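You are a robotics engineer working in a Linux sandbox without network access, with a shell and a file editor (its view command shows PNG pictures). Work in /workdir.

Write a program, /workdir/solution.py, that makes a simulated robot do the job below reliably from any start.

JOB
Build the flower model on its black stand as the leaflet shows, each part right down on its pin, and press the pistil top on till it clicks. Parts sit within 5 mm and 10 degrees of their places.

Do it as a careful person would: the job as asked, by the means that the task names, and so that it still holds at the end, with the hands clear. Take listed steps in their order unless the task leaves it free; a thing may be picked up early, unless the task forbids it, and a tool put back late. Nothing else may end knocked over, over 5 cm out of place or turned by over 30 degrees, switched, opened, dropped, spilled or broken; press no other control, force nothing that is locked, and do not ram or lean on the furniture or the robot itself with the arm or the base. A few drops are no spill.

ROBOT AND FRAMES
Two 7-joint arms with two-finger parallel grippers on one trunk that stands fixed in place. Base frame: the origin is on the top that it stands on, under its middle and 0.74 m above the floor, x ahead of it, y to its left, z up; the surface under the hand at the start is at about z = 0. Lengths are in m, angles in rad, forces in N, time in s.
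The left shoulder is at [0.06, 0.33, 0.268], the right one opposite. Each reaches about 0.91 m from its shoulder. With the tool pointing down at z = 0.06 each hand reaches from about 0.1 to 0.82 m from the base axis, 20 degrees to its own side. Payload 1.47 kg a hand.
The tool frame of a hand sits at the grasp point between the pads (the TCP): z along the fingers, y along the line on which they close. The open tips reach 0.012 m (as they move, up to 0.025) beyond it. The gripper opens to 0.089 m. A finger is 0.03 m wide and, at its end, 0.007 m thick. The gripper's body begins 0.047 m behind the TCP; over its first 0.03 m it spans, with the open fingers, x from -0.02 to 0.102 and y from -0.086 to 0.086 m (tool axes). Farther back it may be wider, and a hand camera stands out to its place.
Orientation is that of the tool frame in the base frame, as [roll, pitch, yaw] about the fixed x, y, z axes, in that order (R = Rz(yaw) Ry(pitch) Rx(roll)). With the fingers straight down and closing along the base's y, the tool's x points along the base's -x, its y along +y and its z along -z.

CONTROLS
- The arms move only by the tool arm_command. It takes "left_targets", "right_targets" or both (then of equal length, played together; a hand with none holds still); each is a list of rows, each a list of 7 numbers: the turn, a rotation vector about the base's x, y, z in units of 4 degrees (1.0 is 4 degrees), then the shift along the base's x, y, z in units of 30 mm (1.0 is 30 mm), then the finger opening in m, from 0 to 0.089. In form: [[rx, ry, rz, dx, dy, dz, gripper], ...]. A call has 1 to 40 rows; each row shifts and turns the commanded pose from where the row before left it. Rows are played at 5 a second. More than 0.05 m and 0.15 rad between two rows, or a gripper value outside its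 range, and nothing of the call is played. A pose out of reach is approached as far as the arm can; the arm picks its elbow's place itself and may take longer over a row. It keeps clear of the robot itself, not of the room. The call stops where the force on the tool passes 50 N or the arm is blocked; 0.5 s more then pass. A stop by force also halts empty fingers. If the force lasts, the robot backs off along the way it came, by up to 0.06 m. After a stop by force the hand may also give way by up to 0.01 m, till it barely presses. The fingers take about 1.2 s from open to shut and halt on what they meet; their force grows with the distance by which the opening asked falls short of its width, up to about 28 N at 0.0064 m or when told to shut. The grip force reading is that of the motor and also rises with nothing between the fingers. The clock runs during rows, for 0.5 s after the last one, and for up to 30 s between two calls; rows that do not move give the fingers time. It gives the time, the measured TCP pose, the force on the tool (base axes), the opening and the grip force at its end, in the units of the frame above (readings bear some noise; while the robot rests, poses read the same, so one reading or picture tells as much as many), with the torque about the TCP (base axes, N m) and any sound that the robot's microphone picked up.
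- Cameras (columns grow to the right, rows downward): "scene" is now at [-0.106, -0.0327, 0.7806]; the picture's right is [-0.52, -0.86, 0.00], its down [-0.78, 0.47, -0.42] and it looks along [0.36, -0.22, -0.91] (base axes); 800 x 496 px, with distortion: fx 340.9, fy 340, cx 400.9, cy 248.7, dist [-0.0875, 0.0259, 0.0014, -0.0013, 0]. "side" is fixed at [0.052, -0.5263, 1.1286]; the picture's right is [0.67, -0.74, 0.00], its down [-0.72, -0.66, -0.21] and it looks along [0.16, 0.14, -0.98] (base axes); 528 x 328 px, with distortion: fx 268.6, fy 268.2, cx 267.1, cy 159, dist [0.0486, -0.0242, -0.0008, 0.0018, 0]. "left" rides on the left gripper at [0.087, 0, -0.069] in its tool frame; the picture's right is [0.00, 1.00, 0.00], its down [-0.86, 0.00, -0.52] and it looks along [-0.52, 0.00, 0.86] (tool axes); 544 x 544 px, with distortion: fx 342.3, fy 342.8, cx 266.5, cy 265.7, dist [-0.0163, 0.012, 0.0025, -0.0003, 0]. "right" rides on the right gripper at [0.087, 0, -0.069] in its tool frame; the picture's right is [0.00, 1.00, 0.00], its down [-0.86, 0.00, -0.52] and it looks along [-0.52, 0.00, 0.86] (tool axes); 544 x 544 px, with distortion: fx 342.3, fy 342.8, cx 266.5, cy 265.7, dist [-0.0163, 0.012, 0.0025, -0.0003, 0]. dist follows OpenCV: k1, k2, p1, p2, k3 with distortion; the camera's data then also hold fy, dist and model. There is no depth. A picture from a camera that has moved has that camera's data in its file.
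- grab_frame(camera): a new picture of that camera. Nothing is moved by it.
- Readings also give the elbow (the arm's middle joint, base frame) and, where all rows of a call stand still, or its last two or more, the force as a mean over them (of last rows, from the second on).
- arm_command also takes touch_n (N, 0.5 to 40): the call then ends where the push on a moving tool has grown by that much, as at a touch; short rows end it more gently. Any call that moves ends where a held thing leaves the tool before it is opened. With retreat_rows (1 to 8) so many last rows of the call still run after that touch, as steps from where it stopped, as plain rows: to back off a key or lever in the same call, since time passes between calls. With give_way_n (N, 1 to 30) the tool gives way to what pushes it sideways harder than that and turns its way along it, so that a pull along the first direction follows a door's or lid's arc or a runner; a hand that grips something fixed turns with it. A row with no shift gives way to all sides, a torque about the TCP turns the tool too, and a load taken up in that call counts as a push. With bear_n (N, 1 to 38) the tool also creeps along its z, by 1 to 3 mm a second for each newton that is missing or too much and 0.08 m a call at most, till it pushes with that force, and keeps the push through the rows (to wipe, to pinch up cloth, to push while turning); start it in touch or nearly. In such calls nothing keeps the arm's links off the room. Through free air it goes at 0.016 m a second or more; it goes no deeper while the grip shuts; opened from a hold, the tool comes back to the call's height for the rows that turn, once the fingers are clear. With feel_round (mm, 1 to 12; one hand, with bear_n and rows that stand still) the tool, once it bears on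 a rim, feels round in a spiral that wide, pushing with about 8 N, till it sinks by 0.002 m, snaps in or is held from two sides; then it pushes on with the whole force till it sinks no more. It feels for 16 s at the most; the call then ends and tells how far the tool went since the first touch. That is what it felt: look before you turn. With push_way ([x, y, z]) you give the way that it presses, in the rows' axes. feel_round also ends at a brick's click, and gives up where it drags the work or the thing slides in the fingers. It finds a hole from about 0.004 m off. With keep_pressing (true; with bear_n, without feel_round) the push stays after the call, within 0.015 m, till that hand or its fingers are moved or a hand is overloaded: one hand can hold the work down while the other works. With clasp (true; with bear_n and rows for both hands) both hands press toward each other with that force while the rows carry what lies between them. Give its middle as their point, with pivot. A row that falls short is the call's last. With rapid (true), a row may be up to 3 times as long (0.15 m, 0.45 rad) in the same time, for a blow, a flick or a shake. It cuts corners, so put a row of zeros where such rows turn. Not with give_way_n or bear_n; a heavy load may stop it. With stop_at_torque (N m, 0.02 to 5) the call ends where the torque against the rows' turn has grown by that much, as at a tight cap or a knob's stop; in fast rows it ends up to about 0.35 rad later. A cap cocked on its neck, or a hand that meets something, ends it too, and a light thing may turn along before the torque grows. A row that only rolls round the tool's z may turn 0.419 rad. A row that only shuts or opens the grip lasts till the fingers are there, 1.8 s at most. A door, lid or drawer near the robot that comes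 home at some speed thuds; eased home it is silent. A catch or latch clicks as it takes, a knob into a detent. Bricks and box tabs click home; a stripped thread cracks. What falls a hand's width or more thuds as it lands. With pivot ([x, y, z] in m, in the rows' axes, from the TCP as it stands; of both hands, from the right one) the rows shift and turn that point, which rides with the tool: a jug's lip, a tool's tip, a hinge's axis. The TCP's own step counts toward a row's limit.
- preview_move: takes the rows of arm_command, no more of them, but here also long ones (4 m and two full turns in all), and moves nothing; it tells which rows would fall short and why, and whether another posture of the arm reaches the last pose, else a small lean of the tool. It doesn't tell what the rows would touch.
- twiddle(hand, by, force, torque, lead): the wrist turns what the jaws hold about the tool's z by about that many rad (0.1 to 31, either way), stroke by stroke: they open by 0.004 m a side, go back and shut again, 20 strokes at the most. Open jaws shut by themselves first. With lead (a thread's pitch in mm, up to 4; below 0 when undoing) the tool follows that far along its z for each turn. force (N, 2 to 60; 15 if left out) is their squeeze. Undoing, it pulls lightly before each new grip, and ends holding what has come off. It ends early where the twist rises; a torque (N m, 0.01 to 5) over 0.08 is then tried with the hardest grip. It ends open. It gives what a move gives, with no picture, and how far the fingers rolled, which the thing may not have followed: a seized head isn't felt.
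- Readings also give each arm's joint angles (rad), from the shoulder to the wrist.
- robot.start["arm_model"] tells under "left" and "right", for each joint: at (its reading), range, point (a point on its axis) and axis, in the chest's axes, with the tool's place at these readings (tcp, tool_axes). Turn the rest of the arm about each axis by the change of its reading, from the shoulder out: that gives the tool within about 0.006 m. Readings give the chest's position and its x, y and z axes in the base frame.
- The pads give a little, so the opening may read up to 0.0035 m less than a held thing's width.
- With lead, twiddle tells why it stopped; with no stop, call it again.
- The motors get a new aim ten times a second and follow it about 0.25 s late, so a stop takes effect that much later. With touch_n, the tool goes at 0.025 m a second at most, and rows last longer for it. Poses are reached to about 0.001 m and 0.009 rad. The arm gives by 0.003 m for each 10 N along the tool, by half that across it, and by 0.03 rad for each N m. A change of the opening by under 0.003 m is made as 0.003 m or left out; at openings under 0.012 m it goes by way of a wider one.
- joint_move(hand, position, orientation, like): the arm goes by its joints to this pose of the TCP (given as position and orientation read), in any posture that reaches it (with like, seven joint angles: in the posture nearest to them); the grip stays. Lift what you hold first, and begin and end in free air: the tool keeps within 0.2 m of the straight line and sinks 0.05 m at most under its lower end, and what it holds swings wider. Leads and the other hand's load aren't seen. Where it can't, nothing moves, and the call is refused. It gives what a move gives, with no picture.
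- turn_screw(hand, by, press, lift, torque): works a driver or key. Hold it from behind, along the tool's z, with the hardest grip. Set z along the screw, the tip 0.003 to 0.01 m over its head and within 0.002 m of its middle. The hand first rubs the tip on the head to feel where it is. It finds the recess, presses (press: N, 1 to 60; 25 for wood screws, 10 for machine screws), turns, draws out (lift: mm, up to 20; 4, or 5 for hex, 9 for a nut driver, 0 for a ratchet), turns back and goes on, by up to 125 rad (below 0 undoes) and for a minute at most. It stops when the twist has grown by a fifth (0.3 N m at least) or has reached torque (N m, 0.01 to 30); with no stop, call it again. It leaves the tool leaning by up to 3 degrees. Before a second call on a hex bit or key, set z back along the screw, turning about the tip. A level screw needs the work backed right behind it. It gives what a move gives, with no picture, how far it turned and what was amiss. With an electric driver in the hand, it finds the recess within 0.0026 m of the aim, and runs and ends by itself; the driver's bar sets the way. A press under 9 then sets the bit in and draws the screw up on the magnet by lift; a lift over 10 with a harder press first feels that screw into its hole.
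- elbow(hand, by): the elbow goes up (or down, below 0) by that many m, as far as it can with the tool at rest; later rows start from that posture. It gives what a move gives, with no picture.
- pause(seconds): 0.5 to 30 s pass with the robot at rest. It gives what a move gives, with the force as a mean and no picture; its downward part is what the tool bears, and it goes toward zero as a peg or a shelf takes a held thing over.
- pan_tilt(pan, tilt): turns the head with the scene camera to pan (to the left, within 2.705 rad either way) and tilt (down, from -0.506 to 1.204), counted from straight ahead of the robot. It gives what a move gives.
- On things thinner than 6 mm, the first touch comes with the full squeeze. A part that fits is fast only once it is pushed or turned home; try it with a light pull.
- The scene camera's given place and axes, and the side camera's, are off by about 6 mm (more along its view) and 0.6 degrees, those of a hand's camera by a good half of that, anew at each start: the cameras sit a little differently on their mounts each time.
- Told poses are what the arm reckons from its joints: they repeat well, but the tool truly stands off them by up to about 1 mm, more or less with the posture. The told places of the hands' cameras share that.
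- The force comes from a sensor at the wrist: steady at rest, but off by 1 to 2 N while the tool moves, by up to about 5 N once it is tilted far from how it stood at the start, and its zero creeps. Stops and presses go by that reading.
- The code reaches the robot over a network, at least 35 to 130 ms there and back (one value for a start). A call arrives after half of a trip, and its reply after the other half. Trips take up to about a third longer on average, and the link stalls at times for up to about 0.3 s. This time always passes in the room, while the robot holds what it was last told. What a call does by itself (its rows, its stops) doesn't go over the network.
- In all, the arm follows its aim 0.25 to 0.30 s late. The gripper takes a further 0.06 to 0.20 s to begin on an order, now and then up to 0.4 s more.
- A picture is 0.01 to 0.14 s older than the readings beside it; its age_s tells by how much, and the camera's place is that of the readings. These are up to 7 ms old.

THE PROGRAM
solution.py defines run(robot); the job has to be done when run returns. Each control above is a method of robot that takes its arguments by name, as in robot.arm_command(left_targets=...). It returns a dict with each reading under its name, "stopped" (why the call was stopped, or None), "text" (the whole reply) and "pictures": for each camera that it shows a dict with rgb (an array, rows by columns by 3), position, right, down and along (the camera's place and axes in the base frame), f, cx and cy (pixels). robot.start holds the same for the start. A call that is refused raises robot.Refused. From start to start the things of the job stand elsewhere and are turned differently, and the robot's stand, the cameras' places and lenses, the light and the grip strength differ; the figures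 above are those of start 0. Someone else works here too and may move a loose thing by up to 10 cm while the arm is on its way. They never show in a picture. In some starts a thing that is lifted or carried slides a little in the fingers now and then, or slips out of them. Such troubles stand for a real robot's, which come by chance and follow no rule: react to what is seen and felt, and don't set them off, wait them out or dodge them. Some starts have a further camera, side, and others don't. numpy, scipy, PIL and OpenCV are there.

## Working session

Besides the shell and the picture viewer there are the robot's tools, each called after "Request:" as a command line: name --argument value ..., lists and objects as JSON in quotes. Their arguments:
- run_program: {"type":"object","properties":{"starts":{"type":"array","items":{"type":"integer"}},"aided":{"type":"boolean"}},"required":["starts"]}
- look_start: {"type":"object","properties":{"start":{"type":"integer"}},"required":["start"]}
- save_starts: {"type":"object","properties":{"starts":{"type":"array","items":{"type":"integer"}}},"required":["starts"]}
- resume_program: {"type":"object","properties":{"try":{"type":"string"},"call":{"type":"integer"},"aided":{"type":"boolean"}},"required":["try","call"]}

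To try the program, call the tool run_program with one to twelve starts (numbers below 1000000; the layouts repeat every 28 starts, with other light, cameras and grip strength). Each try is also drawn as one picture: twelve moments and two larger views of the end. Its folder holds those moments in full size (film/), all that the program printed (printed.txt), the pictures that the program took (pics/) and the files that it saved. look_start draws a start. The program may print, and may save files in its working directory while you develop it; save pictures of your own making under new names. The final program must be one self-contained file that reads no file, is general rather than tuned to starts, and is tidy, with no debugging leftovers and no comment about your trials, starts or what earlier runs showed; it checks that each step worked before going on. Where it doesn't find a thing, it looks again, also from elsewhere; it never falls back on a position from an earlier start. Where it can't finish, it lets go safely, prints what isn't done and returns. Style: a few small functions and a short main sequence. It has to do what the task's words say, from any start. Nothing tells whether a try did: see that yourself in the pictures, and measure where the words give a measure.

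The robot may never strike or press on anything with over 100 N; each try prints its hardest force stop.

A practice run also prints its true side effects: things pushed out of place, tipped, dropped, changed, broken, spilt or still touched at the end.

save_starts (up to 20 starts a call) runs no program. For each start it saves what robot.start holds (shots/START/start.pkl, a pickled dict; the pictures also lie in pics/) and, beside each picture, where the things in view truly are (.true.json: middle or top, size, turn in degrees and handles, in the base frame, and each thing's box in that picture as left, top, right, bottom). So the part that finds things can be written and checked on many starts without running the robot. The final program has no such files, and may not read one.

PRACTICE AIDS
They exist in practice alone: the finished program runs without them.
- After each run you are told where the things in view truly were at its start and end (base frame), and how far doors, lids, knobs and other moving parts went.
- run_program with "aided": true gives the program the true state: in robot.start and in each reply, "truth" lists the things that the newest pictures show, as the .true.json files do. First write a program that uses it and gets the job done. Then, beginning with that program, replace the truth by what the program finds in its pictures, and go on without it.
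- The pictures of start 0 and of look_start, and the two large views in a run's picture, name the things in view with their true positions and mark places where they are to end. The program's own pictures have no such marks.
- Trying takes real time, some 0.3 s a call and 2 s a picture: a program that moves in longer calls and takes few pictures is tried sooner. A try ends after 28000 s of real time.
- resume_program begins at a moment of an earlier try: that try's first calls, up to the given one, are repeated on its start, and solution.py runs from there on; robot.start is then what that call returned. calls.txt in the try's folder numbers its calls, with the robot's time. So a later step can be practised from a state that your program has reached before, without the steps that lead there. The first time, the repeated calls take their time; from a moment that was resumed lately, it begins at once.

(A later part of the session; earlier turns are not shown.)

```bash
cd /workdir && ls && wc -l src/*
```

```text
__pycache__
dev
my
pics
runs
shots
solution.py
src
start0
   78 src/a_geometry.py
  156 src/b_shapes.py
  222 src/c_vision.py
  238 src/c_wsearch.py
  283 src/d_arm.py
  154 src/e_cell.py
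  305 src/f_grasp.py
  341 src/g_hands.py
 1777 total
```

```bash
cd /workdir && cat src/a_geometry.py src/b_shapes.py
```

```text
"""Builds the flower model on its stand.

The hand cameras are calibrated on the robot's own fingers. Stand and parts are found by fitting
their shapes to the pictures. Each part is taken with a grasp that also fits its place, set on its
pin by sight and touch, pressed home and checked. Lengths are in m, the shape tables in mm.
"""
from collections import namedtuple
from contextlib import suppress
from functools import cache
from heapq import heapify, heappop, heappush
from itertools import chain, count, islice, pairwise, product

import cv2
import numpy as np
from scipy.interpolate import CubicSpline
from scipy.spatial import cKDTree
from scipy.spatial.transform import Rotation

MM = 1e-3
DEG = np.pi / 180
inv = np.linalg.inv


class Trouble(Exception):
    """A step did not work out."""


class Lost(Trouble):
    """Things are not where they were thought to be."""


# ---------------------------------------------------------------- poses

def pose(R=None, p=(0, 0, 0)):
    T = np.eye(4)
    T[:3, 3] = p
    if R is not None:
        T[:3, :3] = R
    return T


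def shift(x=0.0, y=0.0, z=0.0):
    return pose(p=(x, y, z))


def turn(axis, angle):
    return pose(Rotation.from_euler(axis, angle).as_matrix())


def twist(step):
    """The pose of a shift and a rotation vector."""
    return pose(Rotation.from_rotvec(step[3:6]).as_matrix(), step[:3])


def untwist(T):
    return np.r_[T[:3, 3], Rotation.from_matrix(T[:3, :3]).as_rotvec()]


def apply(T, points):
    """Points moved by a pose or by each of a stack of poses."""
    return np.asarray(points) @ np.swapaxes(T[..., :3, :3], -1, -2) + T[..., None, :3, 3]


def norm(v):
    return np.linalg.norm(v, axis=-1)


def unit(v):
    return v / (norm(v)[..., None] + 1e-15)


def grid(*axes):
    return np.stack(np.meshgrid(*axes, indexing="ij"), -1).reshape(-1, len(axes))


def pointing_down(heading, lean=0.0):
    """Tool pointing down, its camera looking toward `heading`, the fingers leant that way."""
    return turn("z", heading) @ turn("y", np.pi - lean)


# ---------------------------------------------------------------- shapes

def loft(rings):
    """A closed solid (vertices, triangles) through rings of points given in mm."""
    rings = np.array(rings, float) * MM
    count, n = rings.shape[:2]
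    a, i = np.arange((count - 1) * n), np.arange(n)
    b, j, top = a - a % n + (a + 1) % n, (i + 1) % n, (count - 1) * n
    return (np.vstack([*rings, rings[0].mean(0), rings[-1].mean(0)]),
            np.vstack([np.c_[a, b, b + n], np.c_[a, b + n, a + n], np.c_[j, i, np.full(n, count * n)],
                       np.c_[i + top, j + top, np.full(n, count * n + 1)]]))


def lathe(profile, n=20):
    a = np.arange(n) * 2 * np.pi / n
    return loft([np.c_[r * np.cos(a), r * np.sin(a), np.full(n, z)] for r, z in profile])


def block(*levels):
    """A stack of rectangles, each as x from, x to, y from, y to, z."""
    return loft([[(x1, y1, z), (x0, y1, z), (x0, y0, z), (x1, y0, z)] for x0, x1, y0, y1, z in levels])


def box(length, width, height):
    return block(*[(-length / 2, length / 2, -width / 2, width / 2, z) for z in (0, height)])


def blade(rows, notch=0.0, thickness=1.75):
    """A leaf-like sheet; rows hold x, z, half width and how far the rims curl up."""
    curve, along = CubicSpline(np.linspace(0, 1, len(rows)), rows), np.linspace(0, 1, 13)
    across = np.array([-1, -0.6, 0, 0.6, 1, 1, 0.6, 0, -0.6, -1])
    rings = []
    for (x, z, width, curl), slope in zip(curve(along), curve(along, 1)):
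        lift = np.repeat([-0.5, 0.5], 5) * thickness + curl * across ** 2
        dx, dz = unit(slope[:2])
        rings.append(np.c_[x - dz * lift, max(width, 0.2) * across, z + dx * lift])
    rings[-1][across == 0, 0] -= notch
    return loft(rings)


def placed(T, solid):
    return apply(T, solid[0]), solid[1]


class Shape:
    """A mesh with its edges and with points spread over its surface."""

    def __init__(self, solids, spacing=0.002):
        self.solids, first = solids, np.cumsum([0] + [len(vertices) for vertices, _ in solids])
        self.vertices = np.vstack([vertices for vertices, _ in solids])
        self.faces = np.vstack([faces + offset for (_, faces), offset in zip(solids, first)])
        self.triangles = corners = self.vertices[self.faces]
        normals = np.cross(corners[:, 1] - corners[:, 0], corners[:, 2] - corners[:, 0])
        self.normals, self.area = unit(normals), norm(normals).sum() / 2
        sides = np.sort(self.faces[:, [0, 1, 1, 2, 2, 0]].reshape(-1, 2), axis=1)
        order = np.lexsort(sides.T)
        self.edges, self.neighbours = sides[order[::2]], (order // 3).reshape(-1, 2)
        self.creases = self.normals[self.neighbours].prod(1).sum(1) < 0.6
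        self.centre = (self.vertices.min(0) + self.vertices.max(0)) / 2
        self.radius = norm(self.vertices - self.centre).max()
        random, count = np.random.default_rng(0), int(6 * self.area / spacing ** 2)
        face = random.choice(len(corners), count, p=norm(normals) / (2 * self.area))
        points = (corners[face] * random.dirichlet([1, 1, 1], count)[..., None]).sum(1)
        self.samples, self.sample_normals = points[:400], self.normals[face[:400]]
        rims = [np.linspace(a, b, int(2 * norm(b - a) / spacing)) for a, b in self.vertices[self.edges[self.creases]]]
        points = np.vstack([self.vertices, *rims, points])
        self.points = points[np.unique((points // spacing).astype(int), axis=0, return_index=True)[1]]


def tip_reach(opening):
    """How far the fingertips stand beyond the TCP."""
    return np.sqrt(0.055 ** 2 - (opening / 2 - 0.009) ** 2) - 0.030


def gripper(opening):
    """The fingers, and what a hand's camera sees of the rest of the hand."""
    finger = [block((-14.6, 14.6, 0, 2.08, -38), (-14.6, 14.6, 0, 2.08, -2.85), (-12.8, 12.8, 0, 2.08, -1.05)),
              block((-15.9, 15.9, 2.08, 7, -41), (-15.9, 15.9, 2.08, 7, -2.3), (-13.6, 13.6, 2.08, 7, 0)),
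              block((-7.7, 7.7, 7, 14.21, -45), (-7.7, 7.7, 7, 14, -11.15), (-3.1, 3.1, 7, 14, -6.55))]
    links = block((-16, 16, -2, 55, -75), (-16, 16, 1, 30, -38))
    sides = [turn("z", side) @ shift(0, opening / 2, tip_reach(opening)) for side in (0, np.pi)]
    return (Shape([placed(T, solid) for solid in finger for T in sides], 0.02),
            Shape([placed(T, links) for T in sides] + [block((-22, 30, -53, 53, -60), (-22, 30, -53, 53, -46))], 0.02))


def spokes(radius, height, angles):
    return [turn("z", angle * DEG) @ shift(radius * MM, 0, height * MM) for angle in angles]


def board(flat_pins, round_pins):
    return Shape([box(236, 251, 10)] + [placed(shift(x * MM, y * MM, BOARD_TOP), pin) for pin, spots in
                                        ((FLAT_PIN, flat_pins), (ROUND_PIN, round_pins)) for x, y in spots], 0.0025)


BOARD_TOP = 0.010
LEAFLET = block((0, 150, -210, 210, 0), (0, 150, -210, 210, 6), (149, 150, -210, 210, 264))
FLAT_PIN = block((-4.4, 4.4, -1.45, 1.45, 0), (-4.4, 4.4, -1.45, 1.45, 13), (-3.2, 3.2, -0.6, 0.6, 16.5))
ROUND_PIN = lathe([(1.8, 0), (1.8, 10.2), (0.8, 12.7)], 8)
SEATS = {"leaf": spokes(88.2, 19.2, (128, 232)), "sepal": spokes(61.1, 71.3, range(36, 360, 72)),
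         "cup": spokes(0, 78.8, [0]), "core": spokes(0, 81.8, [0]), "pistil": spokes(0, 96.4, [0]),
         "stamen": spokes(31, 78.8, range(36, 360, 72)), "petal": spokes(49, 78.8, range(0, 360, 72))}
SHAPES = {
    "stand": Shape([lathe([(100, 0), (100, 15.8), (97.2, 18.6)], 60), lathe([(8, 18.6), (8, 64.5)], 8),
                    lathe([(65, 64.3), (71.2, 68), (70.5, 71.3)], 60), lathe([(40.5, 71.3), (40.5, 78.8)], 40),
                    lathe([(2.35, 78.8), (2.35, 113.3), (1, 115.8)], 8)]
                   + [placed(T, box(20, 15, 7.5)) for T in spokes(47.5, 71.3, range(0, 360, 72))]
                   + [placed(T, FLAT_PIN) for T in SEATS["leaf"] + SEATS["sepal"] + SEATS["petal"]]
                   + [placed(T, ROUND_PIN) for T in SEATS["stamen"]], 0.0025),
    "left board": board([(x, y) for x in (-100, 15.5) for y in (-83.5, 0, 83.5)], []),
    "right board": board([(47, y) for y in (-98.5, -49, 0, 49, 98.5)] + [(-90, -89)],
                         [(-10, y) for y in (-52, -13, 26, 65, 104)] + [(-71.5, 36)]),
    "column": Shape([lathe([(64, 0), (64, 12), (48, 14), (48, 260)], 16),
                     block((-105, -40, -20, 20, 15), (-105, -40, -20, 20, 70))], 0.004),
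    "trunk": Shape([lathe([(51, 0), (51, 15), (36, 30), (36, 85)], 16), lathe([(20, 105), (20, 400)], 8),
                    block((-110, 76, -29, 29, 85), (-110, 76, -29, 29, 106))], 0.004),
    "leaflet": Shape([LEAFLET], 0.005),
    "spices": Shape([box(122, 172, 30), placed(shift(-0.102, 0.075), lathe([(10, 0), (10, 22)], 8)),
                     block((-84, 11, 128, 500, 0), (-84, 11, 128, 500, 70)),
                     placed(shift(0.208, 0.315), LEAFLET)]
                    + [placed(shift(x * MM, y * MM), lathe([(14, 30), (14, 107)], 10))
                       for x, y in ((-32, 58), (-32, 0), (-32, -58), (35, -58), (35, 0))], 0.004),
    "leaf": Shape([box(15.4, 12.3, 21.1), blade([
        (6.9, 20.4, 3.8, 0.4), (16.8, 26.0, 12.8, 0.7), (27.5, 30.5, 19.1, 1.7), (39.0, 33.7, 22.3, 2.4),
        (51.0, 35.1, 22.1, 2.5), (63.2, 34.3, 18.3, 1.8), (75.7, 31.3, 11.6, 1.1), (88.0, 26.5, 1.6, 0.6)])]),
    "sepal": Shape([box(15.5, 12.3, 21.3), blade([
        (7.0, 20.5, 4.1, 0.7), (13.8, 25.0, 9.4, 1.0), (21.5, 28.0, 12.1, 2.0), (30.0, 29.1, 12.3, 2.9),
        (38.8, 28.1, 10.3, 3.1), (47.5, 25.4, 7.2, 2.4), (56.0, 21.6, 3.8, 1.2), (63.8, 17.5, 0.5, 0)])]),
    "petal": Shape([box(15.8, 12.5, 23.2), blade([
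        (8.2, 21.7, 7.4, 1.1), (18.9, 26.2, 19.7, 1.3), (30.7, 31.4, 29.2, 1.4), (43.0, 37.0, 36.0, 1.3),
        (55.7, 42.5, 39.2, 1.2), (68.5, 47.4, 37.8, 1.3), (81.0, 50.6, 30.0, 1.9), (91.2, 51.6, 13.8, 2.9)], 2.2)]),
    "cup": Shape([lathe([(14.9, 0), (16.5, 14.4), (13, 14.4), (13, 3)], 24)]),
    "core": Shape([lathe([(2.6, 12), (2.6, 0), (8.5, 0), (9.5, 2.5), (9.5, 21.7), (8.5, 24.2),
                          (2.6, 24.2), (2.6, 12.1)])]),
    "pistil": Shape([lathe([(16.5, 0), (15.3, 5.5), (11.9, 13.5), (9.3, 15), (8.7, 18.5), (5.2, 23.3), (3.9, 31.3),
                            (3.6, 55.9), (9.1, 61.1), (9.5, 67.6), (6.9, 73.9)])]),
    "stamen": Shape([lathe([(5.8, 0), (5.9, 14), (3.1, 20.4), (2.7, 43), (6.2, 46.3), (6.9, 48.6), (7.4, 57.4),
                            (6.3, 62.2), (3, 64)], 16)])}
BLADED = ("leaf", "sepal", "petal")


class Thing:
    """Something of a known shape at a pose."""

    def __init__(self, kind, T):
        self.kind, self.T, self.shape = kind, T, SHAPES[kind]
        self.worth, self.seat, self.tries = 0.0, None, 0

    @property
    def centre(self):
        return apply(self.T, [self.shape.centre])[0]

    @property
    def points(self):
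        return apply(self.T, self.shape.points)
```

```bash
cd /workdir && cat src/c_vision.py src/c_wsearch.py
```

```text
# ---------------------------------------------------------------- cameras

WIDE = 0.0888
MOUNT = shift(0.0867, 0, -0.0692) @ turn("y", -31.109 * DEG) @ turn("z", np.pi / 2)


def ramp(value, low, high):
    return np.clip((value - low) / (high - low), 0, 1)


def chroma(rgb):
    """Green over red and blue over green, as logarithms."""
    return np.diff(np.log(rgb.astype(np.float32) + 10), axis=-1)


def sample(image, pixels):
    """An image read between its pixels."""
    flat = np.resize(pixels.astype(np.float32), (pixels.size // 2048 + 1, 1024, 2))
    values = cv2.remap(image, flat, None, cv2.INTER_LINEAR, borderMode=cv2.BORDER_REPLICATE)
    return values.reshape(-1, *image.shape[2:])[:pixels.size // 2].reshape(pixels.shape[:-1] + image.shape[2:])


def hidden(points, triangles):
    """Which points lie behind one of the triangles; all in the camera's frame."""
    triangles = triangles[(triangles[:, :, 2] > 0.005).all(1)]
    rays, corners = points[:, :2] / points[:, 2:], triangles[:, :, :2] / triangles[:, :, 2:]
    normals = np.cross(triangles[:, 1] - triangles[:, 0], triangles[:, 2] - triangles[:, 0])
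    depth = (normals * triangles[:, 0]).sum(1)
    matter = (depth < -1e-16) & ((corners.max(1) > rays.min(0, initial=9))
                                 & (corners.min(1) < rays.max(0, initial=-9))).all(1)
    triangles, normals, depth = triangles[matter], normals[matter], depth[matter]
    walls = np.cross(triangles, np.roll(triangles, -1, 1)).astype(np.float32)
    i, j = np.nonzero((points.astype(np.float32) @ walls.transpose(1, 2, 0) < 0).all(0))
    behind = (1 - depth[j] / (points[i] * normals[j]).sum(1)) * points[i, 2] > 0.0006
    return np.bincount(i[behind], minlength=len(points)) > 0


class Camera:
    """A hand camera's own traits: its place on the tool and the colour in which it sees the table."""

    def __init__(self):
        self.mount, self.wood = MOUNT, np.array([-0.23, -0.43])

    def calibrate(self, views):
        """Finds both from pictures of the table that show the open fingers."""
        pixels = np.vstack([view.rgb[::4, ::4].reshape(-1, 3) for view in views])
        tint = chroma(pixels[(pixels[:, 0] > 120) & (pixels[:, 0] < 250)])
        self.wood = np.median(tint[(tint[:, 0] < -0.05) & (tint[:, 1] < -0.22)], axis=0)
        self.mount = MOUNT
        light = np.clip(np.percentile([view.rgb[..., 0] for view in views], 70, axis=0), 60, 130)
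        light = cv2.GaussianBlur(light.astype(np.float32), (0, 0), 1.5)
        points, _, normals = (each[::2] for each in views[0].finger_outline())
        steps = np.arange(-12, 13) * MM
        offsets = grid(steps, steps, 2 * steps)
        pixels = views[0].pixels(points - offsets[:, None])
        contrast = sample(light, pixels + 4 * normals) - sample(light, pixels - 4 * normals)
        self.mount = MOUNT @ pose(p=offsets[contrast.mean(1).argmax()])
        for reach in (6, 5, 4, 3, 2, 1.5, 1.5):
            rows = []
            for view in views:
                points, pixels, normals = view.finger_outline()
                gaps, weights = view.edges(pixels, normals, reach)
                weights *= sample(view.rgb, pixels + (3 + reach) * normals)[:, 0] > 110
                slope = view.slope(points, normals)
                rows.append(np.c_[-slope, -np.cross(points, slope), np.ones(len(gaps)), gaps, weights / len(views)])
            prior = np.diag(0.2 / np.array([0.005] * 3 + [0.01] * 3 + [1]) ** 2)
            step = solve(np.vstack(rows), reach, prior, np.r_[untwist(inv(MOUNT) @ self.mount), 0])
            self.mount = self.mount @ twist(step)
        for view in views:
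            view.prepare()


class View:
    """One picture of a hand camera."""

    def __init__(self, camera, picture, position, opening):
        self.camera, self.rgb, self.dist = camera, picture["rgb"], picture["dist"]
        self.focal, self.middle = np.array([picture["f"], picture["fy"]]), np.array([picture["cx"], picture["cy"]])
        axes = Rotation.from_matrix(np.transpose([picture[name] for name in ("right", "down", "along")]))
        self.tool = pose(axes.as_matrix() @ MOUNT[:3, :3].T, position)
        self.opening, (self.fingers, self.body) = opening, gripper(opening)
        rgb = self.rgb.astype(np.float32) + 12
        total = rgb.sum(2, keepdims=True)
        self.features = cv2.GaussianBlur(np.dstack([np.sqrt(total / 400), 4 * np.diff(rgb) / total]), (0, 0), 0.6)
        self.prepare()

    def prepare(self):
        """Rates each pixel's colour and marks the pixels that the hand doesn't cover."""
        rgb = cv2.GaussianBlur(self.rgb.astype(np.float32), (0, 0), 0.7)
        a, b = np.moveaxis(chroma(rgb) - self.camera.wood.astype(np.float32), -1, 0)
        lean = a - b * float(self.camera.wood[0] / self.camera.wood[1])
        red, clipped = rgb[..., 0], ramp(rgb[..., 0], 240, 252)
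        light = red / np.percentile(red[(np.abs(a) < 0.15) & (np.abs(b) < 0.15) | (red > 245)], 60)
        pink = ramp(-lean, 0.2, 0.5) * ramp(b, 0.1, 0.3)
        self.colours = {"green": ramp(lean, 0.08, 0.25) * ramp(a, 0.05, 0.15) * (1 - clipped), "pink": pink,
                        "yellow": ramp(-b, 0.25, 0.45) * ramp(a - 0.1 * clipped, 0.2, 0.1),
                        "pale": ramp(a + b, 0.1, 0.21) * ramp(a - b, 0.3, 0.2) * ramp(light, 0.45, 0.65),
                        "dark": ramp(light, 0.65, 0.45) * ramp(b, 0.1, 0.2),
                        "board": ramp(-a - b, 0.05, 0.25) * (1 - pink)}
        self.colours = {name: value.astype(np.float32) for name, value in self.colours.items()}
        self.hand = apply(inv(self.camera.mount), np.vstack([self.fingers.triangles, self.body.triangles]))
        self.free = np.ones(rgb.shape[:2], np.uint8)
        for corners in self.pixels(self.hand):
            cv2.fillConvexPoly(self.free, corners.round().astype(np.int32), 0)
        self.free = cv2.erode(self.free, np.ones((5, 5), np.uint8), borderValue=0).astype(np.float32)

    @property
    def T(self):
        return self.tool @ self.camera.mount

    def pixels(self, points):
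        """Where points of the camera's frame lie in the picture."""
        x, y = np.moveaxis(points[..., :2] / np.maximum(points[..., 2:], 0.005), -1, 0)
        k1, k2, p1, p2 = self.dist[:4]
        r = np.minimum(x * x + y * y, 2)
        k = 1 + k1 * r + k2 * r * r + 2 * p1 * y + 2 * p2 * x
        return np.stack([x * k + p2 * r, y * k + p1 * r], -1) * self.focal + self.middle

    def project(self, points):
        return self.pixels(apply(inv(self.T), points))

    def slope(self, points, normals):
        """How fast pixels move along their normals as the points move."""
        along = normals * self.focal / points[:, 2:]
        return np.c_[along, -(along * points[:, :2]).sum(1) / points[:, 2]]

    def outline(self, shape, T, cover=np.zeros((0, 3, 3)), creases=True):
        """Points on the visible edges of a shape (camera frame), their pixels and outward normals."""
        local = inv(self.T) @ T
        vertices = apply(local, shape.vertices)
        facing = ((shape.normals * (inv(local)[:3, 3] - shape.triangles[:, 0])).sum(1) > 0)[shape.neighbours]
        drawn = (facing[:, 0] != facing[:, 1]) | (creases & shape.creases & facing[:, 0])
        drawn &= (vertices[shape.edges, 2] > 0.02).all(1)
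        ends = vertices[shape.edges[drawn]]
        way = np.diff(self.pixels(ends), axis=1)[:, 0]
        length = np.r_[0, np.cumsum(np.minimum(norm(way), 600))]
        at = np.arange(1, length[-1], max(2.5, length[-1] / 600))
        k = np.searchsorted(length, at) - 1
        points = ends[k, 0] + ((at - length[k]) / np.diff(length)[k])[:, None] * (ends[k, 1] - ends[k, 0])
        pixels, normals = self.pixels(points), unit(way[k, ::-1] * (1, -1))
        outward = shape.normals[shape.neighbours[drawn][k]].sum(1) @ local[:3, :3].T
        normals *= np.where((self.slope(points, normals) * outward).sum(1) < 0, -1, 1)[:, None]
        seen = ((pixels > 4) & (pixels < np.array(self.rgb.shape[1::-1]) - 5)).all(1)
        beside = points + np.c_[0.3 * normals * points[:, 2:] / self.focal, np.zeros(len(k))]
        seen[seen] = ~hidden(beside[seen], np.vstack([vertices[shape.faces], cover]))
        return points[seen], pixels[seen], normals[seen]

    def finger_outline(self):
        points, pixels, normals = self.outline(self.fingers, self.tool, creases=False)
        beside = points + np.c_[2 * normals * points[:, 2:] / self.focal, np.zeros(len(points))]
        outer = ~hidden(10 * beside, apply(inv(self.camera.mount), self.fingers.triangles))
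        outer &= apply(self.camera.mount, points)[:, 2] > self.fingers.vertices[:, 2].max() - 0.036
        return points[outer], pixels[outer], normals[outer]

    def edges(self, pixels, normals, reach):
        """How far along each normal the likeliest edge lies, and how clear it is."""
        steps = np.arange(-reach - 1.5, reach + 1.6, 0.5)
        line = pixels[:, None] + normals[:, None] * steps[:, None]
        sideways = normals[:, None, ::-1] * (1, -1)
        profile = sample(self.features, np.array([line - sideways, line, line + sideways])).mean(0)
        strength, steps = norm(profile[:, 3:] - profile[:, :-3]) / 1.5, steps[1:-2] + 0.25
        peaks = (strength[:, 1:-1] >= strength[:, :-2]) & (strength[:, 1:-1] > strength[:, 2:])
        worth = peaks * np.sqrt(strength[:, 1:-1]) * np.exp(-0.5 * (steps[1:-1] / (0.8 * reach)) ** 2)
        k = worth.argmax(1) + 1
        before, best, after = (strength[np.arange(len(k)), k + d] for d in (-1, 0, 1))
        gaps = steps[k] + 0.25 * np.clip((before - after) / (before - 2 * best + after - 1e-9), -1, 1)
        return gaps, np.minimum(best / 0.06, 1) ** 2 * peaks.any(1)


def solve(rows, reach, prior, offset):
    """A robust least-squares step; rows hold slopes, gap and weight."""
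    slopes, gaps, weights = rows[:, :-2], rows[:, -2], rows[:, -1]
    step = np.zeros(slopes.shape[1])
    for _ in range(6):
        w = weights / (1 + ((gaps - slopes @ step) / max(0.4, reach / 4)) ** 2)
        step = np.linalg.solve(slopes.T @ (slopes * w[:, None]) + prior, slopes.T @ (w * gaps) - prior @ offset)
    return step


def best_views(views, point, count=5):
    """The views that show a point from nearest."""
    local = [apply(inv(view.T), [point]) for view in views]
    ring = grid([-0.02, 0, 0.02], [-0.02, 0, 0.02], [0])
    worth = [sample(view.free, view.pixels(p + ring)).mean() ** 2 / norm(p[0]) for view, p in zip(views, local)]
    return [views[i] for i in np.argsort(worth)[::-1][:count] if worth[i] > 0.4]


class Sight:
    """Some views together with what may hide a thing in them."""

    def __init__(self, views, others=()):
        self.views = views
        triangles = [apply(thing.T, thing.shape.triangles) for thing in others]
        self.covers = [np.vstack([view.hand] + [apply(inv(view.T), each) for each in triangles]) for view in views]

    def rows(self, shape, T, reach, frame=pose()):
        """How each edge point asks a shape to shift and turn in a frame."""
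        rows = [np.zeros((0, 8))]
        for view, cover in zip(self.views, self.covers):
            points, pixels, normals = view.outline(shape, T, cover)
            eye = inv(frame) @ view.T
            slope = view.slope(points, normals) @ eye[:3, :3].T
            rows.append(np.c_[slope, np.cross(apply(eye, points), slope),
                              np.transpose(view.edges(pixels, normals, reach))])
        return np.vstack(rows)

    def fit(self, shape, T, reaches=(5, 3, 2, 1.5), spread=(0.01,) * 3 + (0.3,) * 3, frame=None):
        """Fits a shape's edges to the pictures. `spread` is how far it may well stand off T."""
        frame = pose(p=apply(T, [shape.centre])[0]) if frame is None else frame
        prior, offset = np.diag(1 / np.square(spread)), np.zeros(6)
        for reach in reaches:
            step = solve(self.rows(shape, T, reach, frame), reach, prior, offset)
            T, offset = frame @ twist(step) @ inv(frame) @ T, offset + step
            frame = frame @ pose(p=step[:3])
        return T

    def support(self, shape, T):
        """The share of a shape's visible edges that the pictures bear out."""
        rows = self.rows(shape, T, 2)
        return (rows[:, -1] * np.exp(-(rows[:, -2] / 0.9) ** 2)).sum() / (len(rows) + 10)


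# ---------------------------------------------------------------- finding things

COLOURS = {"petal": "pink", "stamen": "yellow", "leaf": "green", "sepal": "green", "pistil": "green",
           "cup": "green", "core": "pale"}
USUAL_TILT = {"petal": 42, "stamen": 5, "leaf": 85, "sepal": 90, "pistil": 112, "cup": 25, "core": 100}
FLAT = (0.01, 0.01, 0.0005, 0.002, 0.002, 0.2)
LEVEL = (0.01, 0.01, 0.01, 0.001, 0.001, 0.3)
NEARLY = (0.002, 0.002, 0.001, 0.02, 0.02, 0.05)
CELL = 0.004
TABLE = grid(np.arange(-0.06, 0.68, CELL), np.arange(-1.05, 0.8, CELL), [0]).reshape(185, -1, 3)


def colour_field(views, points, colours, known=()):
    """How well the pictures agree that points have one of the colours: from -1 (not) to 1."""
    total, count, points = np.zeros(points.shape[:-1]), 0.5, points.astype(np.float32)
    for view in views:
        rating = (2 * np.max([view.colours[name] for name in colours], axis=0) - 1) * view.free
        for thing in known:
            for solid in thing.shape.solids if "board" not in thing.kind else ():
                corners = apply(inv(view.T) @ thing.T, solid[0])
                if corners[:, 2].min() > 0.02:
                    outline = cv2.convexHull(view.pixels(corners).round().astype(np.int32))
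                    cv2.fillConvexPoly(rating, outline, 0)
                    cv2.polylines(rating, [outline], True, 0, 2)
        values = sample(np.dstack([rating, view.free]), view.project(points))
        total, count = total + values[..., 0], count + values[..., 1]
    return (total / count).astype(np.float32)


def circle(radius, x=0, y=0):
    a = np.arange(24) * np.pi / 12
    return np.c_[x + radius * np.cos(a), y + radius * np.sin(a)]


def rectangle(x0, x1, y0, y1):
    return np.array([(x0, y0), (x1, y0), (x1, y1), (x0, y1)])


def stand_out(image, outline, yaw=0.0, width=3):
    """How much an outline (mm), set on each cell of a top view, differs from what is around it."""
    cells = apply(turn("z", yaw), np.c_[outline, 0 * outline[:, 0]])[:, 1::-1] * MM / CELL
    half = int(np.abs(cells).max()) + width + 2
    inside = cv2.fillConvexPoly(np.zeros((2 * half + 1,) * 2, np.uint8), (16 * (cells + half)).astype(np.int32), 1, shift=4)
    brush = cv2.getStructuringElement(cv2.MORPH_ELLIPSE, (2 * width + 1,) * 2)
    inner, outer = inside - cv2.erode(inside, brush), cv2.dilate(inside, brush) - inside
    return cv2.filter2D(image, -1, inner / inner.sum() - outer / outer.sum(), borderType=cv2.BORDER_CONSTANT)


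def locate(views, marks, allowed, yaws=(0,), known=()):
    """Where on the table some marks (colours, height, outline) show best."""
    tops = [colour_field(views, TABLE + (0, 0, z * MM), colours, known) for colours, z, _ in marks]
    scores = np.array([sum(stand_out(top, mark[2], yaw * DEG) for top, mark in zip(tops, marks)) for yaw in yaws])
    k, i, j = np.unravel_index(np.where(allowed, scores, -9).argmax(), scores.shape)
    return pose(p=TABLE[i, j]) @ turn("z", yaws[k] * DEG)


def find_stand(views, seated, before=None):
    """The pose of the stand, which may bear some parts already and is turned much as it was before."""
    shape = SHAPES["stand"]
    T = locate(views, [(["green"], 72, circle(71)), (["green", "dark"], 18, circle(100))], True)
    T = T if before is None else pose(before[:3, :3], T[:3, 3])
    whole = Shape(shape.solids + [placed(part.seat, solid) for part in seated for solid in part.shape.solids], 0.02)
    sight = Sight(best_views(views, T[:3, 3] + (0, 0, 0.07), 4))
    T = max((sight.fit(whole, T @ turn("z", yaw * DEG), (5, 3, 2), FLAT) for yaw in range(-36, 36, 9)),
            key=lambda T: sight.support(whole, T))
    if before is None:
        sight = Sight(best_views(views, T[:3, 3], 8), [Thing("stand", T @ shift(z=-0.002))])
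        pins = Shape([placed(seat, FLAT_PIN) for seat in SEATS["leaf"]])
        T = max((T @ turn("z", yaw * DEG) for yaw in range(0, 360, 72)), key=lambda T: sight.support(pins, T))
    return Sight(sight.views).fit(whole, T, (2, 1.5), FLAT)


def find_furnishings(views, stand):
    """The things around the stand that must be left alone."""
    ahead, left = np.moveaxis(TABLE[..., :2] - stand.T[:2, 3], -1, 0)
    board = [(["board"], 10, rectangle(-119, 119, -126, 126))]
    spices = [(["green"], 85, circle(9, -32, 0)), (["yellow"], 85, circle(9, -32, -58)),
              (["dark"], 15, circle(9, -102, 75)), (["dark"], 105, circle(7, 35, 0))]
    found = {}
    for kind, marks, allowed, yaws in (
            ("left board", board, (left > 0.2) & (left < 0.4), range(-16, 17, 2)),
            ("right board", board, (left < -0.2) & (left > -0.4), range(-16, 17, 2)),
            ("leaflet", [(["pale"], 8, rectangle(0, 200, -210, 210))], (ahead > 0.08) & (abs(left) < 0.2), range(-10, 11)),
            ("spices", spices, abs(left) > 0.3, [0])):
        T = locate(views, marks, allowed, yaws, [stand])
        if kind != "spices":
            T = Sight(best_views(views, T[:3, 3], 6), [stand]).fit(SHAPES[kind], T, (5, 3, 2), FLAT)
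        found[kind] = Thing(kind, T)
    return found


def pale_samples(kind):
    """Which of a part's surface samples are cream and not of its main colour."""
    x, _, z = SHAPES[kind].samples.T
    return {"petal": x < 0.042, "stamen": z < 0.044}.get(kind, x > 1)


def attitudes(kind):
    """Rotations that cover all ways in which a part may lie."""
    if kind in BLADED:
        tilts = [(k * 2.39996, np.arccos(1 - k / 54.5)) for k in range(110)]
    else:
        tilts = [(0, tilt * DEG) for tilt in ((0, 90) if kind == "core" else (0, 70, 80, 90, 98, 110, 180))]
    angles = [(*tilt, yaw * DEG) for tilt in tilts for yaw in range(0, 360, 15 if kind in BLADED or tilt[1] else 360)]
    return Rotation.from_euler("zyz", angles).as_matrix()


def likelihood(kind, R):
    return np.where(R[..., 2, 2] > np.cos(USUAL_TILT[kind] * DEG), 1, 0.8)


def guesses(kind, views, spot, known, count):
    """The resting poses near a spot that cover most of a part's colours in the pictures."""
    shape, pale, step, random = SHAPES[kind], pale_samples(kind), 0.0025, np.random.default_rng(0)
    anchor = shape.samples[~pale].mean(0)
    reach = norm(shape.vertices - anchor).max() + 0.022
    cells = grid(*np.array([np.arange(-reach, reach, step)] * 2) + spot[:2, None], np.arange(0, 0.1, step))
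    size = np.r_[np.full(2, len(np.arange(-reach, reach, step))), 40]
    strides = np.array([size[1] * size[2], size[2], 1])
    field = np.concatenate([colour_field(views, cells, [colour], known) for colour in [COLOURS[kind], "pale"][:1 + pale.any()]])
    looks = unit(np.array([view.T[:3, 3] for view in views]) - spot)

    def rate(R, places, samples, offsets=np.zeros((1, 3))):
        across = np.swapaxes(R, 1, 2)
        points = (shape.samples[:samples] - anchor) @ across + places[:, None] - cells[0]
        shown = np.maximum(shape.sample_normals[:samples] @ across @ looks.T, 0).mean(-1).astype(np.float32)
        index = np.clip((points / step).round().astype(int), 0, size - 1) @ strides + len(cells) * pale[:samples]
        return np.array([(field.take(index + jump, mode="clip") * shown).mean(1)
                         for jump in (offsets / step).round().astype(int) @ strides]) * likelihood(kind, R)

    def resting(R):
        return -((shape.vertices - anchor) @ R[:, 2].T).min(0)

    R = attitudes(kind)
    places = np.c_[np.tile(spot[:2], (len(R), 1)), resting(R)]
    offsets = grid(np.arange(-3, 4) * 0.005, np.arange(-3, 4) * 0.005, [0, BOARD_TOP])
    scores = rate(R, places, 80, offsets)
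    places, scores = places + offsets[scores.argmax(0)], scores.max(0)
    marks = ((shape.samples[:20] * (1 if kind in BLADED else (0, 0, 1))) - anchor) @ np.swapaxes(R, 1, 2) + places[:, None]
    found, least = [], max(0, 0.5 * scores.max())
    while len(found) < count and scores.max() > least:
        i = scores.argmax()
        scores[norm(marks - marks[i]).mean(1) < 0.2 * shape.radius] = -1
        best, place = R[i], places[i]
        for scale in (1, 0.7, 0.4):
            steps = random.normal(0, scale, (100, 6)) * (np.arange(100) > 0)[:, None]
            turns, moved = Rotation.from_rotvec(0.1 * steps[:, 3:]).as_matrix() @ best, place + 0.002 * steps[:, :3]
            moved[:, 2] = np.clip(moved[:, 2], resting(turns), resting(turns) + BOARD_TOP)
            k = rate(turns, moved, 250)[0].argmax()
            best, place = turns[k], moved[k]
        found.append(pose(best, place) @ pose(p=-anchor))
    return found


def colour_share(thing, sight, offset=-1.5):
    """How much a part's colours show along its outline, some pixels outside or inside it."""
    values = [0.0]
    for view, cover in zip(sight.views, sight.covers):
        _, pixels, normals = view.outline(thing.shape, thing.T, cover, creases=False)
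        colour = view.colours[COLOURS[thing.kind]] + pale_samples(thing.kind).any() * view.colours["pale"]
        values += list(sample(colour, pixels + offset * normals))
    return np.mean(values)


def rating(thing, sight):
    """How well a part's edges and colours agree with the pictures, from 0 to 1."""
    contrast = colour_share(thing, sight) - colour_share(thing, sight, 4)
    return sight.support(thing.shape, thing.T) * (0.5 * ramp(contrast, 0, 0.15) + 0.5 * ramp(contrast, 0, 0.7))


def levelled(T):
    """The pose without its tilt, or with its axis level if it lies."""
    axis = T[:3, 2]
    aim = np.array([0, 0, np.sign(axis[2])]) if abs(axis[2]) > 0.7 else unit(axis * (1, 1, 0))
    return pose(Rotation.align_vectors(aim, axis)[0].as_matrix() @ T[:3, :3], T[:3, 3])


def refine(kind, sight, T, base):
    """A part fitted from a first guess, with its rating as `worth`. It has to lie on the table or on `base`."""
    shape = SHAPES[kind]
    fits = [(Thing(kind, sight.fit(shape, T)), 1)]
    if kind in ("cup", "core"):
        middle = pose(p=shape.centre)
        fits.append((Thing(kind, sight.fit(shape, levelled(T @ middle) @ inv(middle), spread=LEVEL)), 1.15))
    for thing, bonus in fits:
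        lowest = thing.points[:, 2].min()
        aloft = min(lowest - BOARD_TOP, base.query(thing.points[::8])[0].min()) if lowest > 0.013 else 0
        thing.worth = (bonus * rating(thing, sight) * likelihood(kind, thing.T)
                       * ramp(lowest, -0.008, -0.002) * ramp(aloft, 0.02, 0.003))
    return max((thing for thing, _ in fits), key=lambda thing: thing.worth)


def find_part(kind, views, spot, known, hints=()):
    """The best fit of a part that lies near a spot."""
    near = [thing for thing in known if norm(thing.centre - spot) < thing.shape.radius + 0.12]
    sight = Sight(best_views(views, spot), near)
    starts = list(hints) + (guesses(kind, sight.views, spot, near, 7) if sight.views else [])
    base = cKDTree(np.vstack([[spot * (1, 1, 0)]] + [thing.points[::4] for thing in near if thing.kind not in SEATS]))
    return max((refine(kind, sight, T, base) for T in starts), key=lambda thing: thing.worth, default=Thing(kind, pose(p=spot)))


def find_parts(views, known, wanted):
    """Finds as many as it can of the wanted parts (a list of kinds), the likeliest spots first."""
    found, spots = [], TABLE.reshape(-1, 3) + (0, 0, 0.02)
    for colour, heights, radius in (("pink", range(20, 62, 7), 27), ("yellow", (8, 18, 60, 66), 7),
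                                    ("green", range(8, 45, 5), 14), ("pale", (14, 22, 32), 10)):
        kinds, offers = [kind for kind in wanted if COLOURS[kind] == colour], []
        if not kinds:
            continue
        tops = [colour_field(views, TABLE + (0, 0, z * MM), [colour], known + found) for z in heights]
        if radius > 10:
            lure = 1.5 * cv2.GaussianBlur(ramp(np.max(tops, axis=0), 0, 0.6), (0, 0), radius / 10).ravel()
        else:
            lure = np.max([np.minimum(stand_out(top, circle(radius), width=1 + radius // 5), 1.5 * top + 0.7)
                           for top in tops], axis=0).ravel()
        for _ in range(len(kinds) + 10):
            sure = [thing for thing in offers if thing.worth > 0.35]
            if lure.max() < 0.3 or all([thing.kind for thing in sure].count(k) >= kinds.count(k) for k in kinds):
                break
            spot = spots[lure.argmax()]
            lure[norm(spots - spot) < 0.018] = 0
            thing = max((find_part(kind, views, spot, known + found + sure) for kind in sorted(set(kinds))),
                        key=lambda thing: thing.worth)
            if thing.worth > 0.2:
                offers.append(thing)
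            if thing.worth > 0.35:
                lure[cKDTree(thing.points[:, :2]).query(spots[:, :2], distance_upper_bound=0.01)[0] < 1] = 0
        for thing in sorted(offers, key=lambda thing: -thing.worth):
            if thing.kind in kinds and not any(overlap(thing, other) for other in found):
                found.append(thing)
                kinds.remove(thing.kind)
    return found


def overlap(one, other):
    return (cKDTree(other.points).query(one.points, distance_upper_bound=0.004)[0] < 1).mean() > 0.25
```

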